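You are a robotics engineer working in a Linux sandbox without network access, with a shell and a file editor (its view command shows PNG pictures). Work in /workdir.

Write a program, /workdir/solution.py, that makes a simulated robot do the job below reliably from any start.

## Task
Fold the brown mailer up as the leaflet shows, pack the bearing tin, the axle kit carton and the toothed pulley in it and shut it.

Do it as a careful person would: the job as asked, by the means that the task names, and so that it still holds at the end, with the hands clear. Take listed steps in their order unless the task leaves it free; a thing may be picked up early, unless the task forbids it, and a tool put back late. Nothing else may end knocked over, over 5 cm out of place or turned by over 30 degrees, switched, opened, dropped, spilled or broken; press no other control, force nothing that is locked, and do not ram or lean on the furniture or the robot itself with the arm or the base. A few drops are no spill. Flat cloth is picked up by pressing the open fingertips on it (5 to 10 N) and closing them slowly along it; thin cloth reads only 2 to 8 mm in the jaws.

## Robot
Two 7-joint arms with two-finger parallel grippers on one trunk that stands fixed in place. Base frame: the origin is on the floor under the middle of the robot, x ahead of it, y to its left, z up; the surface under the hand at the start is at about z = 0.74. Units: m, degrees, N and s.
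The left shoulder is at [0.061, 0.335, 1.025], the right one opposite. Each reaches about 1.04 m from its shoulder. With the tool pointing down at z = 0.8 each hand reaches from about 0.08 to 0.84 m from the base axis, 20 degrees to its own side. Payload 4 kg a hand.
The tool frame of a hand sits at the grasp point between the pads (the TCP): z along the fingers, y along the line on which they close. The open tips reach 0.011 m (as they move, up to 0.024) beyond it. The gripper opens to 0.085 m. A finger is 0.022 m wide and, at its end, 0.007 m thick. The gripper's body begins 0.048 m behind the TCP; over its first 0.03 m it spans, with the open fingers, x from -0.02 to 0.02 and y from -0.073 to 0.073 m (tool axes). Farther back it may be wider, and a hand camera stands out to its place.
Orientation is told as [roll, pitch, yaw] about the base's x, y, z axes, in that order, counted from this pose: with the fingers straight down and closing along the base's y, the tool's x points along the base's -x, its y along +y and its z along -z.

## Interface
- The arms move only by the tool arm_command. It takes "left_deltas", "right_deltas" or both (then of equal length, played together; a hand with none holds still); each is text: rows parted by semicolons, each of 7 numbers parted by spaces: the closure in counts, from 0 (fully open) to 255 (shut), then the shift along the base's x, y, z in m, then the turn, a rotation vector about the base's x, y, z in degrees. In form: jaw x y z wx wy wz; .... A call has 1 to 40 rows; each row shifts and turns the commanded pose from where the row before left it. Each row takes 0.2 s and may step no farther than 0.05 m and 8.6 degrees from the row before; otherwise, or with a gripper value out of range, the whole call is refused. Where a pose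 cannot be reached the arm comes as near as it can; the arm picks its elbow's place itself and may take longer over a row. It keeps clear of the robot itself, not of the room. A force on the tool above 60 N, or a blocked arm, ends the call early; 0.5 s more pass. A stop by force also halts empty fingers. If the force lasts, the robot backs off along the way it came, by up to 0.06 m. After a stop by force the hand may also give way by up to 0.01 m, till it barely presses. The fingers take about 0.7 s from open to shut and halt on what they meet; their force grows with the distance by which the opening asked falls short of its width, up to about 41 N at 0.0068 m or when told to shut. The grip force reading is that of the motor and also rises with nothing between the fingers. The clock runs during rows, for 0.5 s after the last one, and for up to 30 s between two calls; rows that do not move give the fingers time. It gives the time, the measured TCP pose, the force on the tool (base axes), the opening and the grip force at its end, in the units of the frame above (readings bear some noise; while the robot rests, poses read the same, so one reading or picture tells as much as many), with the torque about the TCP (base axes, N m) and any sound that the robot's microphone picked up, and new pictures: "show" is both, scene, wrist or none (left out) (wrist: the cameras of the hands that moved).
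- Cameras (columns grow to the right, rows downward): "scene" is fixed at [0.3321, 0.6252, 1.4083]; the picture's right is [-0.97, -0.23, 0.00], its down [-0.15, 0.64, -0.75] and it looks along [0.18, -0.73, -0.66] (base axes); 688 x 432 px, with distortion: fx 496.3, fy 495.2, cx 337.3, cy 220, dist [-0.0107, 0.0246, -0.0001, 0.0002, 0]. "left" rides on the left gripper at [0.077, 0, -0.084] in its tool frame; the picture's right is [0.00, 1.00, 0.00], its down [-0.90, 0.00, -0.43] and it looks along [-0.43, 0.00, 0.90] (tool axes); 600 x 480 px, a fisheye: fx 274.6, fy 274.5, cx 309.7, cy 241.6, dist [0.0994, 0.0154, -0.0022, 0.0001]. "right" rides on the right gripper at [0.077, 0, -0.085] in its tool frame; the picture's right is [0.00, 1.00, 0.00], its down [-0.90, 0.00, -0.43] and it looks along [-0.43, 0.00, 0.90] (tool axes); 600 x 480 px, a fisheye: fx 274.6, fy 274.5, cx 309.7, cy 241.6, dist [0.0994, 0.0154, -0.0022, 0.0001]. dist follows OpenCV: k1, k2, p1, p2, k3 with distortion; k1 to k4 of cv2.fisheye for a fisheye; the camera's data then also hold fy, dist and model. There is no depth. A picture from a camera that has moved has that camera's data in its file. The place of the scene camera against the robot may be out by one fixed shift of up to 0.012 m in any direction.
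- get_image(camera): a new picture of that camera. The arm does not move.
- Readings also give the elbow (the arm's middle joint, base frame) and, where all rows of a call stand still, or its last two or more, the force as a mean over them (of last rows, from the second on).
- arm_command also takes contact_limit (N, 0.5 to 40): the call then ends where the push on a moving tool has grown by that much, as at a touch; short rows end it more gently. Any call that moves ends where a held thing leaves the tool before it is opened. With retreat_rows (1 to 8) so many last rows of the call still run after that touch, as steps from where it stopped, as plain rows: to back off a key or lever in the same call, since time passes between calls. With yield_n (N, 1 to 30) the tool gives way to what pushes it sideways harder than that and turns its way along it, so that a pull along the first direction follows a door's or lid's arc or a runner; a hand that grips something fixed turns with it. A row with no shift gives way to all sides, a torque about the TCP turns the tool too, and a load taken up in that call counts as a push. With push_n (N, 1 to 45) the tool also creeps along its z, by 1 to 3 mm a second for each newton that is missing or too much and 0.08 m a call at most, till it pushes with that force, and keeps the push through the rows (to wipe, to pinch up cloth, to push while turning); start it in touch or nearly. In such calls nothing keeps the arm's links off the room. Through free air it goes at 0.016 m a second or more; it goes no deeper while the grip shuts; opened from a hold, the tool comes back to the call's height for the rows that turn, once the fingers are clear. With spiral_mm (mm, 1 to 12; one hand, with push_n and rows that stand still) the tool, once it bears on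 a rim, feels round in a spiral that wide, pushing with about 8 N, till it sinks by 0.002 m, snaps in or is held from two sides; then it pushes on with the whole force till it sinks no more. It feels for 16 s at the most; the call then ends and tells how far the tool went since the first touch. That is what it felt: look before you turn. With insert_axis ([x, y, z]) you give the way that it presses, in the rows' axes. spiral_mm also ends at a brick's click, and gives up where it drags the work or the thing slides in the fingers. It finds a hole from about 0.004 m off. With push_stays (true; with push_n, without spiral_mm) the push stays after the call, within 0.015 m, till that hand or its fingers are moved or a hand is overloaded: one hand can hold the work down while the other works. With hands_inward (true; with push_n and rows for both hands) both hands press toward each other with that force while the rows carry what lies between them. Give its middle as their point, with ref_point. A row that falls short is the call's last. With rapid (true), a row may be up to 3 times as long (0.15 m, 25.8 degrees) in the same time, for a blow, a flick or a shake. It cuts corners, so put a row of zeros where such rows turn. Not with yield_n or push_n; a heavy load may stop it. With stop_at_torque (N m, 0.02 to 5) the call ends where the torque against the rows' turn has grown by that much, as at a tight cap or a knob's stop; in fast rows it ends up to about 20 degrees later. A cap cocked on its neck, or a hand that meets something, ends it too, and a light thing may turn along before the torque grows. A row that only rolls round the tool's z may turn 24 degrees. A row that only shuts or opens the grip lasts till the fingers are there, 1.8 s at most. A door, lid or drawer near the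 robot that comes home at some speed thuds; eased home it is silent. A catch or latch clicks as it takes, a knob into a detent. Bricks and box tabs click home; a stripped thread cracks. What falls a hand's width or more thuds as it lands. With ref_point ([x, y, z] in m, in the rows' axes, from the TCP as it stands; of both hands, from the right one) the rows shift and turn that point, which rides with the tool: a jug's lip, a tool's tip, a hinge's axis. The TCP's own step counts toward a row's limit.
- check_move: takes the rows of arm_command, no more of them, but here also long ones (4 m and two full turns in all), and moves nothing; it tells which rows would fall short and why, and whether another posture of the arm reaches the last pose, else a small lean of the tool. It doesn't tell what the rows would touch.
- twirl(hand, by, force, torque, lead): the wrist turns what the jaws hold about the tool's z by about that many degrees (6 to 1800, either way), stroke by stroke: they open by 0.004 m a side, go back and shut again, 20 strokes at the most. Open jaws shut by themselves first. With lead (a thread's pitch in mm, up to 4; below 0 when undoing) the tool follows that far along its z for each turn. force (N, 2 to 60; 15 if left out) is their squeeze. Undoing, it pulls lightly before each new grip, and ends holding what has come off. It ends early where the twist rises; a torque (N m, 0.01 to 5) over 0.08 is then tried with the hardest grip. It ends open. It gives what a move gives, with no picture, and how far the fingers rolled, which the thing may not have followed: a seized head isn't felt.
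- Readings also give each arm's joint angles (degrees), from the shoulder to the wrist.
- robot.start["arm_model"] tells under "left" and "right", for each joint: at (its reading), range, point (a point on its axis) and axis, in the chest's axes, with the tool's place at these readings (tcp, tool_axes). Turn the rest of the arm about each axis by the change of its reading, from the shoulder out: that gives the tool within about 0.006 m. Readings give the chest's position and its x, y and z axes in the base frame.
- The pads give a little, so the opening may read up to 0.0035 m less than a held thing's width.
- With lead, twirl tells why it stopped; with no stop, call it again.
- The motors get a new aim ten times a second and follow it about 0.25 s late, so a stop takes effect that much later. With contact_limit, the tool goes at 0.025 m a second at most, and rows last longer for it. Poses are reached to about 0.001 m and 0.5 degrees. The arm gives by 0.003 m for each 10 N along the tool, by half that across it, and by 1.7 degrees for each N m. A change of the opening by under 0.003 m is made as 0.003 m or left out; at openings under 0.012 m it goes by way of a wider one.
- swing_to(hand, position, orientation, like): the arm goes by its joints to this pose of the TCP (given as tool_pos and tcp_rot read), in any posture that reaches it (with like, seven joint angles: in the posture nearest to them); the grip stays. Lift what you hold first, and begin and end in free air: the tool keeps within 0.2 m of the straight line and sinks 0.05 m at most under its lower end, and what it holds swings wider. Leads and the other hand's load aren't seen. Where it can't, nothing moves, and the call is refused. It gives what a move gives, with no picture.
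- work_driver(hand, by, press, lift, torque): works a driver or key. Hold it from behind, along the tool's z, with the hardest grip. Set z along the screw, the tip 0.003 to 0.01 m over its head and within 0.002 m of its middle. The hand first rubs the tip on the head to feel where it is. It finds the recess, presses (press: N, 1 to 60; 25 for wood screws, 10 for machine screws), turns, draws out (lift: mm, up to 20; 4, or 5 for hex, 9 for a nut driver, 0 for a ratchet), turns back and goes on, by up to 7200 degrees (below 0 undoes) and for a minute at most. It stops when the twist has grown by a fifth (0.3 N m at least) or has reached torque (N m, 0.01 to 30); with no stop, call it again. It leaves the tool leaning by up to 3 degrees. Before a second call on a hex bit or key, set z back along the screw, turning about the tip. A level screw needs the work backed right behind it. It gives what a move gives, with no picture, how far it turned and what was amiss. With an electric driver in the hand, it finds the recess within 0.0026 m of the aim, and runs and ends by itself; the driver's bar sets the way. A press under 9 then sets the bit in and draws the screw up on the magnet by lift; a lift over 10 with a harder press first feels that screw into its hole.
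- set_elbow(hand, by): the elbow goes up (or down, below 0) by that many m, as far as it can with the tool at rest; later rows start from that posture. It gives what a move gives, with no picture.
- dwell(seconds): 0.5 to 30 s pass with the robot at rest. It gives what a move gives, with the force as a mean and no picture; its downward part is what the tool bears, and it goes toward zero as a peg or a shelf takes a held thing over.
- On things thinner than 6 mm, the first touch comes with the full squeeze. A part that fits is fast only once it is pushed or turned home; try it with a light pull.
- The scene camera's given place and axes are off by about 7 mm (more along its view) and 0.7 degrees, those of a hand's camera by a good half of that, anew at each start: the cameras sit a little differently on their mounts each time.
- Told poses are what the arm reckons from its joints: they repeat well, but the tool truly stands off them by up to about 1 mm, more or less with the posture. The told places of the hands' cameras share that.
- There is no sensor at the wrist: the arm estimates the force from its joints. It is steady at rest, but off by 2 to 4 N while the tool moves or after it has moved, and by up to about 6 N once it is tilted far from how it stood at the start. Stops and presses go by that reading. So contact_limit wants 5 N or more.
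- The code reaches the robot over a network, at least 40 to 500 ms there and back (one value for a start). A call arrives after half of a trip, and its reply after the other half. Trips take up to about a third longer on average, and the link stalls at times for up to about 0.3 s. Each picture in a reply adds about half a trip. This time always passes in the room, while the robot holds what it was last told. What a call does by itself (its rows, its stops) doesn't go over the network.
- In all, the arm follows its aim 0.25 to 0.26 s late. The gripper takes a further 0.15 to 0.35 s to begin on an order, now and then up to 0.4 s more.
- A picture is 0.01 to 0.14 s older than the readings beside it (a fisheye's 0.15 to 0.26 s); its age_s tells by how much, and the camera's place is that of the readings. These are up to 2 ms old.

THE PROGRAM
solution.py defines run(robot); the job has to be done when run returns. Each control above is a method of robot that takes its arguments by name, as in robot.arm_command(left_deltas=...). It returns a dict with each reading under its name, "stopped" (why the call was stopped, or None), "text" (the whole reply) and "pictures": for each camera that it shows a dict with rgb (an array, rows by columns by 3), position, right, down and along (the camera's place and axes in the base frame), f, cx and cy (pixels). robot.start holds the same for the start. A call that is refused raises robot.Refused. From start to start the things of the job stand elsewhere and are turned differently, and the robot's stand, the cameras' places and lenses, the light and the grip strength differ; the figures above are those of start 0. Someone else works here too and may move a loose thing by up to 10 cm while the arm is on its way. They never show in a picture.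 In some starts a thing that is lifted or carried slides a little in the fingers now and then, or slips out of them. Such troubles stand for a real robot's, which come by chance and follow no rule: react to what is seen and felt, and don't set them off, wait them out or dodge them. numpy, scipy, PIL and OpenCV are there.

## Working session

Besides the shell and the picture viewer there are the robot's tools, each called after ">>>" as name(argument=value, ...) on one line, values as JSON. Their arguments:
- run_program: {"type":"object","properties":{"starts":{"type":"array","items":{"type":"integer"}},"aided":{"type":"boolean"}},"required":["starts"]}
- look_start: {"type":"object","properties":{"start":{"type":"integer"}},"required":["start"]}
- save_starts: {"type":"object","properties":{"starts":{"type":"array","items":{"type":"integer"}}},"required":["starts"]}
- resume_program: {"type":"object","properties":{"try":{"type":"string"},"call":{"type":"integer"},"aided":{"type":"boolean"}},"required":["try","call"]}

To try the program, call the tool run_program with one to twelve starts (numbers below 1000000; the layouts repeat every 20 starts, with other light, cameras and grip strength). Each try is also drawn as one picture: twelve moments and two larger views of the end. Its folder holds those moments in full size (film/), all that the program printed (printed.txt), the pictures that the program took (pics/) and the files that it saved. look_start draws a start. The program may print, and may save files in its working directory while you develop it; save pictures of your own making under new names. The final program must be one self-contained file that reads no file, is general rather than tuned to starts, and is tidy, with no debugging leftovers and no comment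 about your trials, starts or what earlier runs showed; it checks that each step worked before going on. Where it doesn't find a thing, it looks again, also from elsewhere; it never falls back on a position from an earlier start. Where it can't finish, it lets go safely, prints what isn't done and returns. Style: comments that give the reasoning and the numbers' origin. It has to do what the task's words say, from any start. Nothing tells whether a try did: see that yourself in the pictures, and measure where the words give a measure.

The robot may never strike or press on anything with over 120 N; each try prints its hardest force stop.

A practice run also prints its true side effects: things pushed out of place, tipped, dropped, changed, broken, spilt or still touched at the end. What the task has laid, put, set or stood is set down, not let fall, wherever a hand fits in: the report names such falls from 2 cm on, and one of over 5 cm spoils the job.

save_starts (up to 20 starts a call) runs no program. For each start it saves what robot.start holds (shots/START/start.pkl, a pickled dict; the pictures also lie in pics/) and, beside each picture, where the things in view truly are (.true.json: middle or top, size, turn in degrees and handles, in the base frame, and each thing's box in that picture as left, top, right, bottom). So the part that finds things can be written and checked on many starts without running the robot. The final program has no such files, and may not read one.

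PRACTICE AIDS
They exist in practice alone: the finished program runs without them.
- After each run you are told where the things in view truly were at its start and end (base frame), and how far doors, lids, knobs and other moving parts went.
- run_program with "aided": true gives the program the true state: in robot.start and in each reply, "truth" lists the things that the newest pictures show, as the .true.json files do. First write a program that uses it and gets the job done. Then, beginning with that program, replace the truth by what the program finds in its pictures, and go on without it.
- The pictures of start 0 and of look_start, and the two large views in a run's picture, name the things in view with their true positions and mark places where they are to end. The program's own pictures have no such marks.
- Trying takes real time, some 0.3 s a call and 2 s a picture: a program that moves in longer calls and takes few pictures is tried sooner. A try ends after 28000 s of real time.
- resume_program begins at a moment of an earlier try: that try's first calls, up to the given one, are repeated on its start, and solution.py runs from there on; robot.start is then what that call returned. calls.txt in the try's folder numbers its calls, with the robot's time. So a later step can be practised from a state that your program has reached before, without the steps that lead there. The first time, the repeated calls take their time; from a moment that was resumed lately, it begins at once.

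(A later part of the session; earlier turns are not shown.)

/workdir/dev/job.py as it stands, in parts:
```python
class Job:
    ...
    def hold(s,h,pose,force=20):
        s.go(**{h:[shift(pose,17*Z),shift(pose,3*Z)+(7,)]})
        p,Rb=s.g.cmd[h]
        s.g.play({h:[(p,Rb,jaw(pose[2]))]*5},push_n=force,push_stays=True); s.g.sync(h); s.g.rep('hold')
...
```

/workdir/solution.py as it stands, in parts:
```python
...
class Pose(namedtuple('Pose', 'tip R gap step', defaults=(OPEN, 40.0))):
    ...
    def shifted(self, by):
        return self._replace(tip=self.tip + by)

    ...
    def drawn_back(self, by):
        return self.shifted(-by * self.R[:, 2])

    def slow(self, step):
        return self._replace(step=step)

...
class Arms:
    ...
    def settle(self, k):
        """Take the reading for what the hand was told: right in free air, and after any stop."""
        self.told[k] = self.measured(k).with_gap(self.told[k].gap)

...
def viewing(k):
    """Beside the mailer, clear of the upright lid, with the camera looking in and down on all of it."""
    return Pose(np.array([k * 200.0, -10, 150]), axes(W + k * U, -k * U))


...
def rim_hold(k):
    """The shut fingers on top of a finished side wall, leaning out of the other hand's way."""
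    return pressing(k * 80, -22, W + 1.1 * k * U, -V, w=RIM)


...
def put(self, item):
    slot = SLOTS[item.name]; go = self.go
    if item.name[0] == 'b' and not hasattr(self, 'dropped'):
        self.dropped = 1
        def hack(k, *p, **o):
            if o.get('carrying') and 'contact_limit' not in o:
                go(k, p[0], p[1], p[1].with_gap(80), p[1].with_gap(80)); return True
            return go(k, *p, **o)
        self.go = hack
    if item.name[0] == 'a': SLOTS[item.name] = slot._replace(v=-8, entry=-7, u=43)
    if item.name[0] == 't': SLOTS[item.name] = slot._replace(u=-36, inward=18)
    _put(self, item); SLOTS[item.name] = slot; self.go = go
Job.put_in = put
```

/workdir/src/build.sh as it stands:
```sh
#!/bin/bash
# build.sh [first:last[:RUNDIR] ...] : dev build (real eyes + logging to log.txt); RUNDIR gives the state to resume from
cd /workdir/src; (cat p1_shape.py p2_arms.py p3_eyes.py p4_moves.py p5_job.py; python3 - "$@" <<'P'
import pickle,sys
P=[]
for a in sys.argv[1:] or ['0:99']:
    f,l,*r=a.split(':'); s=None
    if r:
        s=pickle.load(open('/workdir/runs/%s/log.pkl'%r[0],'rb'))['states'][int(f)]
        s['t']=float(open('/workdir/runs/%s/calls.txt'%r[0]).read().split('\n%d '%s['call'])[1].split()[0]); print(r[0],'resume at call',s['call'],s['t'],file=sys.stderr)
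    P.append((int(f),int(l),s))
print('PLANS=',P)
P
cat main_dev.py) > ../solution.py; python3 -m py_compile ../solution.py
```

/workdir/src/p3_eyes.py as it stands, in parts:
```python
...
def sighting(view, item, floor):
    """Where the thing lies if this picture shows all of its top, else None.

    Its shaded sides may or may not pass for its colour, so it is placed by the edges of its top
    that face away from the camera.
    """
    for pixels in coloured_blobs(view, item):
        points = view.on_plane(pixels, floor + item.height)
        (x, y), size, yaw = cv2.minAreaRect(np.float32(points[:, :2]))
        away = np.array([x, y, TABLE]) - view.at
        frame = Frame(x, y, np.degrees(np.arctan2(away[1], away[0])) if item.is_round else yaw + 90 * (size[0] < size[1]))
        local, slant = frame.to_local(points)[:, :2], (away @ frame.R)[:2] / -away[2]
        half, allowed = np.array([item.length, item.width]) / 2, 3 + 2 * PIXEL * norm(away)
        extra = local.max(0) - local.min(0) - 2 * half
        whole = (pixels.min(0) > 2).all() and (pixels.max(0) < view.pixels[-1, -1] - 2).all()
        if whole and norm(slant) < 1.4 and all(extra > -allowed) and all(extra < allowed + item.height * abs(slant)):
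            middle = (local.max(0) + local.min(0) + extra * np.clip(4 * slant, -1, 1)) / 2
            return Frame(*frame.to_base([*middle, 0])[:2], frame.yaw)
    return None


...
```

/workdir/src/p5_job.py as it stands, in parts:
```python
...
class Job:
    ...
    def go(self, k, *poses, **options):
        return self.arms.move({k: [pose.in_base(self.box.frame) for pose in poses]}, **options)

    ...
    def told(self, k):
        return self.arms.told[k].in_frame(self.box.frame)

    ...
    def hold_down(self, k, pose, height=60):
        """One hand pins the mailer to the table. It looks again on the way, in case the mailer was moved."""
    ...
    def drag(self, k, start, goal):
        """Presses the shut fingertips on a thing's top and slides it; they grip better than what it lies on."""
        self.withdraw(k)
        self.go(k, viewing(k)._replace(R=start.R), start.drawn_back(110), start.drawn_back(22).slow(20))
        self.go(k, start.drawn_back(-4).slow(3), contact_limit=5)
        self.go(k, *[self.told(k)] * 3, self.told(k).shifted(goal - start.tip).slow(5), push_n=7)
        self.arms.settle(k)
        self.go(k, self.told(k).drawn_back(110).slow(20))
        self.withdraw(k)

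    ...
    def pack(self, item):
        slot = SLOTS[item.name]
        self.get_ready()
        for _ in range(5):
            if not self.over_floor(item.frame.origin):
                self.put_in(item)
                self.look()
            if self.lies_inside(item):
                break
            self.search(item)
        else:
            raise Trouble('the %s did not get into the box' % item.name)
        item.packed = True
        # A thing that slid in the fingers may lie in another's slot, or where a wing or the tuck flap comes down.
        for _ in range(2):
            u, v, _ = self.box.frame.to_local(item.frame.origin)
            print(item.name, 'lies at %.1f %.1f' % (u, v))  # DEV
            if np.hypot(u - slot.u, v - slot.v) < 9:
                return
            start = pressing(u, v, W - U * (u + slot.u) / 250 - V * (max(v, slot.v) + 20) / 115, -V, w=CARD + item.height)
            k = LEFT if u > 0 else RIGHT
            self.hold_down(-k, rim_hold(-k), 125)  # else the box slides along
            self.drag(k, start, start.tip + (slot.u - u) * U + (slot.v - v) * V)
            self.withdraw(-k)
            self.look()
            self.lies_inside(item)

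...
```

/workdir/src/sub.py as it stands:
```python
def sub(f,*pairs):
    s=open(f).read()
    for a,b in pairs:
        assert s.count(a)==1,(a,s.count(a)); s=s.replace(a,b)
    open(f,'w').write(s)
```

View /tmp/a.png

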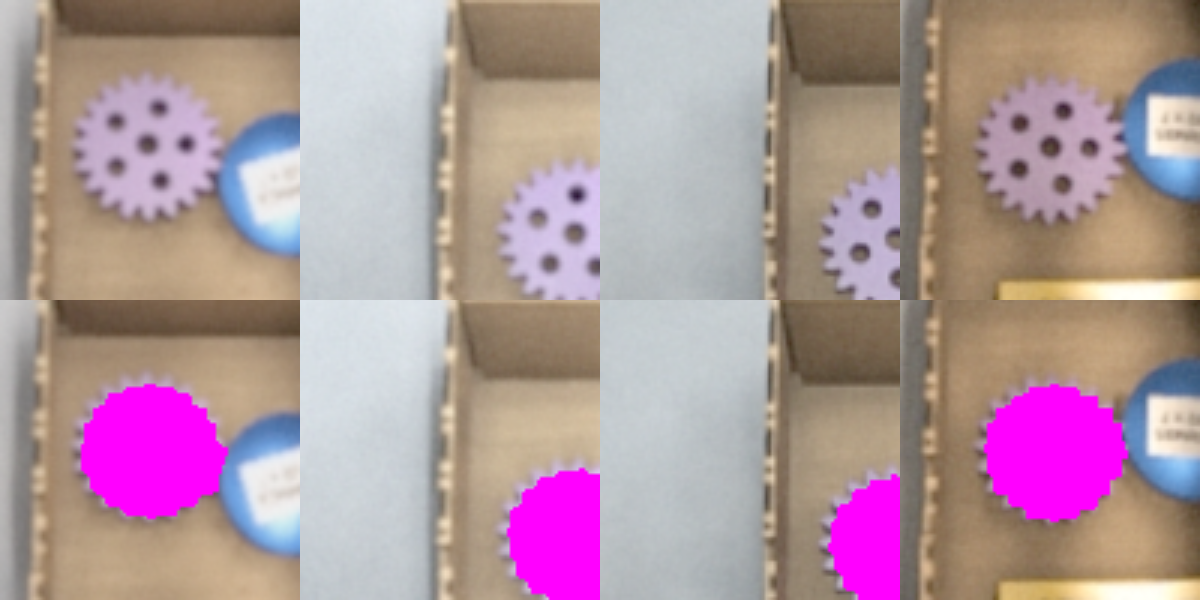

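```bash
cd /workdir/src; python3 - <<'P'
from sub import sub
sub('p3_eyes.py', ('''local.min(0) + extra * np.clip(4 * slant, -1, 1)) / 2''','''local.min(0) + np.maximum(extra, 0) * np.clip(4 * slant, -1, 1)) / 2'''))
sub('p5_job.py',
('''        self.go(k, start.drawn_back(-4).slow(3), contact_limit=5)
        self.go(k, *[self.told(k)] * 3, self.told(k).shifted(goal - start.tip).slow(5), push_n=7)
''','''        self.go(k, *[self.told(k)] * 14, push_n=7)  # it creeps down at 3 mm a row
        self.arms.settle(k)
        self.go(k, self.told(k).shifted(goal - start.tip).slow(4), self.told(k).shifted(goal - start.tip), push_n=7)
'''),
('''            self.hold_down(-k, rim_hold(-k), 125)  # else the box slides along
''','''            hold = rim_hold(-k)  # else the box slides along
            self.go(-k, viewing(-k)._replace(R=hold.R), hold.shifted(50 * W), hold.shifted(10 * W), hold.shifted(-5 * W).slow(4))
'''))
P
tail -16 ../solution.py > /tmp/hack.py; head -2 /tmp/hack.py; ./build.sh 8:11:040_start50; sed 's/v=-8, entry=-7, u=43/v=-7, entry=-6, u=43/; s/^Job.put_in = put/Job.put_in = put; Job.shut = lambda s: None/' /tmp/hack.py >> ../solution.py; python3 -m py_compile ../solution.py; tail -17 ../solution.py | head -5
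```

```text
    pickle.dump(dict(states=states, looks=LOOKS, last=state(job)), open('log.pkl', 'wb'))

    pickle.dump(dict(states=states, looks=LOOKS, last=state(job)), open('log.pkl', 'wb'))
    pickle.dump(dict(states=states, looks=LOOKS, last=state(job)), open('log.pkl', 'wb'))

_put = Job.put_in
def put(self, item):040_start50 resume at call 218 546.7
```

```bash
cd /workdir; ls; ls src dev runs | head -120; wc -l src/*.py
```

```text
__pycache__
dev
pics
runs
shots
solution.py
src
start0
dev:
ba.py
brief.sh
cam.py
clear.py
e1.py
e10.py
e2.py
e3.py
e4.py
e5.py
e6.py
e7.py
e8.py
e9.py
geo.py
geom.py
grip.py
ik.py
job.py
leaf.py
lib0.py
lib1.py
looks.py
mk.sh
moves.py
outl.py
sh.py
sheet.py
t1.py
t2.py
t3.py
t4.py
t5.py
top.py
v
vis.py

runs:
002_start10
003_start10
004_start10
005_start10
006_start10
007_start10
008_start1
009_start1
010_start1
011_start18
012_start18
013_start10
014_start10
015_start10
016_start10
017_start10
018_start10
019_start10
020_start10
021_start10
022_start10
023_start10
024_start10
025_start10
026_start10
027_start10
028_start10
029_start20
029_start21
029_start22
029_start23
029_start24
029_start25
029_start26
029_start27
029_start28
029_start29
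029_start30
029_start31
030_start19
030_start3
030_start4
030_start8
031_start3
032_start4
033_start19
034_start19
035_start19
036_start19
037_start40
037_start41
037_start42
037_start43
038_start40
039_start44
039_start45
039_start46
039_start47
040_start48
040_start49
040_start50
040_start51
040_start52
040_start53
040_start54
040_start55
041_start50

src:
build.sh
dry.py
good_028.py
good_037.py
good_039.py
main_dev.py
old_p5.py
p1_shape.py
p2_arms.py
p3_eyes.py
p4_moves.py
p5_job.py
    84 src/dry.py
  1100 src/good_028.py
  1717 src/good_037.py
  1733 src/good_039.py
    81 src/main_dev.py
   624 src/old_p5.py
   181 src/p1_shape.py
   166 src/p2_arms.py
   344 src/p3_eyes.py
   173 src/p4_moves.py
   799 src/p5_job.py
    16 src/p6_run.py
    54 src/stub_eyes.py
     5 src/sub.py
    20 src/x1.py
    11 src/x2.py
  7108 total
```

```bash
cd /workdir/src; cat p1_shape.py p2_arms.py
```

```text
"""Fold the brown mailer as its leaflet shows, pack three things in it and shut it.

Lengths are in mm and angles in degrees. The mailer's own frame has its origin under the middle of
the base panel: u runs toward the right side wall, v toward the lid and w up. A side and the hand
that works on it are both called k (+1 right, -1 left); an end is e (+1 back, -1 front).
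"""
import itertools
import re
from collections import namedtuple
from functools import partial

import cv2
import numpy as np
from scipy.optimize import least_squares
from scipy.spatial.transform import Rotation

U, V, W = np.eye(3)
RIGHT, LEFT, BACK, FRONT = 1, -1, 1, -1
SIDE = {RIGHT: 'right', LEFT: 'left'}
END = {BACK: 'back', FRONT: 'front'}
TABLE = 740.0  # height of the table top, from the task


class Trouble(Exception):
    """A step did not come out as it should."""


def sin(a):
    return np.sin(np.radians(a))


def cos(a):
    return np.cos(np.radians(a))


def tan(a):
    return np.tan(np.radians(a))


def norm(a):
    return float(np.linalg.norm(a))


def unit(a):
    return np.asarray(a, float) / norm(a)


def wrap(a, turn=360):
    return (a + turn / 2) % turn - turn / 2


def rot(axis, angle):
    x, y, z = unit(axis)
    K = np.array([[0, -z, y], [z, 0, -x], [-y, x, 0]])
    return np.eye(3) + sin(angle) * K + (1 - cos(angle)) * K @ K


class Frame(namedtuple('Frame', 'x y yaw')):
    """The place of something that lies on the table."""

    @property
    def R(self):
        return rot(W, self.yaw)

    @property
    def origin(self):
        return np.array([self.x, self.y, TABLE])

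    def to_base(self, points):
        return np.asarray(points, float) @ self.R.T + self.origin

    def to_local(self, points):
        return (np.asarray(points, float) - self.origin) @ self.R

    def toward(self, other, part):
        return Frame(self.x + part * (other.x - self.x), self.y + part * (other.y - self.y),
                     self.yaw + part * wrap(other.yaw - self.yaw))

    def apart(self, other, radius=200):
        """About how far a point that far from the origin moves between the two places."""
        turn = abs(np.radians(wrap(other.yaw - self.yaw)))
        return np.hypot(other.x - self.x, other.y - self.y) + radius * turn


# ---------------------------------------------------------------- the mailer

CARD = 3.0  # thickness; the creases lie in the middle of it
BACK_CREASE, LID_CREASE, TUCK_CREASE = 56.5, 125.6, 235.1  # v on the flat blank
WING_CREASE, EAR_CREASE, OUTER_CREASE, INNER_CREASE = 77.0, 85.0, 88.3, 164.0  # u
RIM = 72.0  # w of the top of the finished box

Panel = namedtuple('Panel', 'parent hinge outward outline')


def wall(e):
    return END[e] + ' wall'


def ear(k, e):
    return '%s %s ear' % (SIDE[k], END[e])


def wing(k):
    return SIDE[k] + ' lid wing'


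def side_panels(k):
    return [SIDE[k] + name for name in (' outer wall', ' wall top', ' inner wall')]


def cut_blank():
    """The blank as convex panels, measured on pictures of it lying flat."""
    def band(u, v0, v1):
        return [(-u, v0), (u, v0), (u, v1), (-u, v1)]

    panels = {'base': Panel(None, None, None, band(OUTER_CREASE, -BACK_CREASE, BACK_CREASE))}
    for e in END:
        panels[wall(e)] = Panel('base', (0, e * BACK_CREASE), e * V,
                                band(EAR_CREASE, e * BACK_CREASE, e * LID_CREASE))
    panels['lid'] = Panel(wall(BACK), (0, LID_CREASE), V, band(WING_CREASE, LID_CREASE, TUCK_CREASE))
    half = [(72.7, TUCK_CREASE)] + [(51 + 21.7 * cos(a), 276.9 + 21.7 * sin(a)) for a in (0, 30, 60, 90)]
    panels['tuck flap'] = Panel('lid', (0, TUCK_CREASE), V, half + [(-u, v) for u, v in half[::-1]])
    for k in SIDE:
        def add(name, parent, outline):
            panels[name] = Panel(parent, (k * outline[0][0], 0), k * U, [(k * u, v) for u, v in outline])

        def mirrored(half):
            return half + [(u, -v) for u, v in half[::-1]]

        for e in END:
            outline = [(EAR_CREASE, 59.5), (137.3, 59.5), (137.3, 107.7), (113, 121.6), (EAR_CREASE, 124)]
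            add(ear(k, e), wall(e), [(u, e * v) for u, v in outline])
        outer, top, inner = side_panels(k)
        add(outer, 'base', mirrored([(OUTER_CREASE, 58.2), (157.3, 58.2)]))
        add(top, outer, mirrored([(157.3, 54), (INNER_CREASE, 54)]))
        add(inner, top, mirrored([(INNER_CREASE, 54), (232.3, 50.7)]))
        add(wing(k), 'lid', [(WING_CREASE, 126.7), (92, 131.4), (106, 139), (119, 151), (137, 174.5), (137, 208), (WING_CREASE, 229.5)])
    return panels


PANELS = cut_blank()


def placing(name, angles):
    """(R, t) that takes a panel from its place in the flat blank to its place at these creases."""
    panel = PANELS[name]
    if panel.parent is None:
        return np.eye(3), np.zeros(3)
    parent_R, parent_t = placing(panel.parent, angles)
    hinge = np.array([*panel.hinge, CARD / 2])
    R = rot(np.cross(panel.outward, W), angles.get(name, 0))
    return parent_R @ R, parent_R @ (hinge - R @ hinge) + parent_t


def outer_face(name, angles, u, v, off=0):
    """The point (u, v) of a panel's outer face, stood off from it, and the face's normal."""
    R, t = placing(name, angles)
    return R @ np.array([u, v, -off]) + t, -R @ W


class Mailer:
    """What is known of the mailer: where it lies and how far each crease is bent."""

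    def __init__(self):
        self.frame = None
        self.angles = dict.fromkeys(PANELS, 0.0)


class Item:
    """A thing to pack. Its frame's x runs along its length; it is gripped across its width."""

    def __init__(self, name, length, width, hue):
        self.name, self.length, self.width, self.hue = name, length, width, hue
        self.is_round = length == width
        self.height = 16
        self.frame = None
        self.packed = False

    @property
    def radius(self):
        return self.width / 2 if self.is_round else np.hypot(self.length, self.width) / 2


# ---------------------------------------------------------------- the arms

OPEN = 85.0
WRIST = 310.0  # from the TCP back to the wrist, from the arm's model
SHOULDER = {k: np.array([61.0, -k * 335.0, 1025.0]) for k in SIDE}
POSTURE = [-51, 53, -62, 109, 0, 41, 91]  # either arm beside the mailer, its elbow out and no joint near a stop
STRAIGHT_DOWN = np.diag([-1.0, 1.0, -1.0])  # the tool's axes at roll = pitch = yaw = 0


def reach(gap):
    """How far the fingertips stand beyond the TCP: 11 open, 24 shut, on the arc of a 57 mm link."""
    return np.sqrt(57.2 ** 2 - (gap / 2 - 4.9) ** 2) - 32.1 - 0.9 * (1 - gap / OPEN)


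def axes(up, camera):
    """Tool axes with the wrist toward `up` and the camera as nearly as may be toward `camera`."""
    z = -unit(up)
    x = unit(camera - z * (z @ camera))
    return np.stack([x, np.cross(z, x), z], 1)


def heading_of(k, R):
    """The hand's roll from 'camera toward the robot', counted the way the wrist is free to go.

    The last joint has about 45 degrees of room to the other side, hence the range -45 to 315.
    """
    x, z = R[:, 0], R[:, 2]
    x = x - x[2] * (z - W) / (z[2] - 1)  # the camera's side once the lean is taken out
    return (np.degrees(np.arctan2(k * x[1], -x[0])) + 45) % 360 - 45


def upright(k, heading):
    return rot(W, -k * heading) @ STRAIGHT_DOWN


class Pose(namedtuple('Pose', 'tip R gap step', defaults=(OPEN, 40.0))):
    """The point between the fingertips, the tool's axes, the opening, and the mm per row to get there."""

    @property
    def tcp(self):
        return self.tip - self.R[:, 2] * reach(self.gap)

    def shifted(self, by):
        return self._replace(tip=self.tip + by)

    def raised_to(self, height):
        return self.shifted(W * max(0.0, height - self.tip[2]))

    def drawn_back(self, by):
        return self.shifted(-by * self.R[:, 2])

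    def slow(self, step):
        return self._replace(step=step)

    def with_gap(self, gap):
        """The hand stays where it is and only the fingers move."""
        return self._replace(tip=self.tcp + self.R[:, 2] * reach(gap), gap=gap)

    def in_base(self, frame):
        return self._replace(tip=frame.to_base(self.tip), R=frame.R @ self.R)

    def in_frame(self, frame):
        return self._replace(tip=frame.to_local(self.tip), R=frame.R.T @ self.R)


def stretch(k, pose):
    """Distance from the shoulder to the wrist; the elbow's range allows 245 to 735."""
    return norm(pose.tcp - WRIST * pose.R[:, 2] - SHOULDER[k])


class Arms:
    """Turns poses in the base frame into rows, and keeps track of what each hand was last told."""

    def __init__(self, robot):
        self.robot = robot
        self.reading = robot.start
        self.told = {k: self.measured(k) for k in SIDE}
        self.heard = ''

    def call(self, control, **arguments):
        try:
            self.reading = getattr(self.robot, control)(**arguments)
        except self.robot.Refused as refusal:
            for k in SIDE:
                self.settle(k)
            raise Trouble('a move was refused: %s' % refusal) from refusal

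    def gap(self, k):
        return 1000 * self.reading[SIDE[k] + '_finger_gap']

    def force(self, k):
        return np.array(self.reading[SIDE[k] + '_wrist_force'])

    def measured(self, k):
        gap = float(np.clip(self.gap(k), 0, OPEN))
        R = Rotation.from_euler('xyz', self.reading[SIDE[k] + '_tcp_rot'], degrees=True).as_matrix() @ STRAIGHT_DOWN
        return Pose(1000 * np.array(self.reading[SIDE[k] + '_tool_pos']) + R[:, 2] * reach(gap), R, gap)

    def settle(self, k):
        """Take the reading for what the hand was told: right in free air, and after any stop."""
        self.told[k] = self.measured(k).with_gap(self.told[k].gap)

    def rows(self, k, poses):
        """Cuts the way through these poses into steps that a row may take."""
        rows, last = [], self.told[k]
        for pose in poses:
            a, b = heading_of(k, last.R), heading_of(k, pose.R)
            legs = [pose]
            if abs(a - b) > 150:  # the shortest turn might lead through the wrist's stop
                legs.insert(0, pose._replace(tip=(last.tip + pose.tip) / 2, R=upright(k, (a + b) / 2)))
            for leg in legs:
                turn = Rotation.from_matrix(leg.R @ last.R.T).as_rotvec()
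                n = int(max(1, np.ceil(norm(leg.tcp - last.tcp) / leg.step - 1e-6), np.ceil(np.degrees(norm(turn)) / 8)))
                for part in np.arange(1, n + 1) / n:
                    R = Rotation.from_rotvec(turn * part).as_matrix() @ last.R
                    tcp = last.tcp + part * (leg.tcp - last.tcp)
                    rows.append(leg._replace(tip=tcp + R[:, 2] * reach(leg.gap), R=R))
                last = leg
        return rows

    def move(self, ways, carrying=False, **options):
        """Takes each hand through its poses. Returns True if a contact_limit or the loss of a load ended the move."""
        plan = {k: self.rows(k, poses) for k, poses in ways.items()}
        length = max(map(len, plan.values()))
        for first in range(0, length, 40):
            deltas = {}
            for k, rows in plan.items():
                text = []
                for i in range(first, min(length, first + 40)):
                    pose, last = rows[min(i, len(rows) - 1)], self.told[k]
                    turn = np.degrees(Rotation.from_matrix(pose.R @ last.R.T).as_rotvec())
                    jaw = round(255 * (1 - pose.gap / (OPEN + 0.2)))
                    text.append('%d %.6f %.6f %.6f %.4f %.4f %.4f' % (jaw, *(pose.tcp - last.tcp) / 1000, *turn))
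                    self.told[k] = pose
                deltas[SIDE[k] + '_deltas'] = ';'.join(text)
            self.call('arm_command', **deltas, **options)
            self.heard += ' '.join(re.findall(r'heard:(.*)', self.reading['text']))
            why = self.reading['stopped'] or ('out of reach' if 'out of reach' in self.reading['text'] else None)
            if why:
                for k in plan:
                    self.settle(k)
                if 'left the tool' in why:
                    if carrying:
                        return True
                    # Card that springs off a finger sets this off too; callers check the opening.
                    row = first + int(re.search(r'row (\d+)', why).group(1)) - 1
                    return self.move({k: rows[min(row, len(rows) - 1):] for k, rows in plan.items()}, **options)
                if 'contact_limit' in options and 'reach' not in why:
                    return True
                raise Trouble('a move ended early: ' + why)
        return False

    def swing(self, k, pose):
        """Goes there by the joints, into the posture that all later moves are laid out for."""
        turn = Rotation.from_matrix(pose.R @ STRAIGHT_DOWN).as_euler('xyz', degrees=True)
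        self.call('swing_to', hand=SIDE[k], position=(pose.tcp / 1000).tolist(), orientation=turn.tolist(), like=POSTURE)
        self.settle(k)

    def wrist_flipped(self, k):
        """A move that straightens the wrist may leave it bent the other way, with its stops elsewhere."""
        return self.reading[SIDE[k] + '_joint angles'][5] < 0

    def wait(self, seconds):
        self.call('dwell', seconds=seconds)
```

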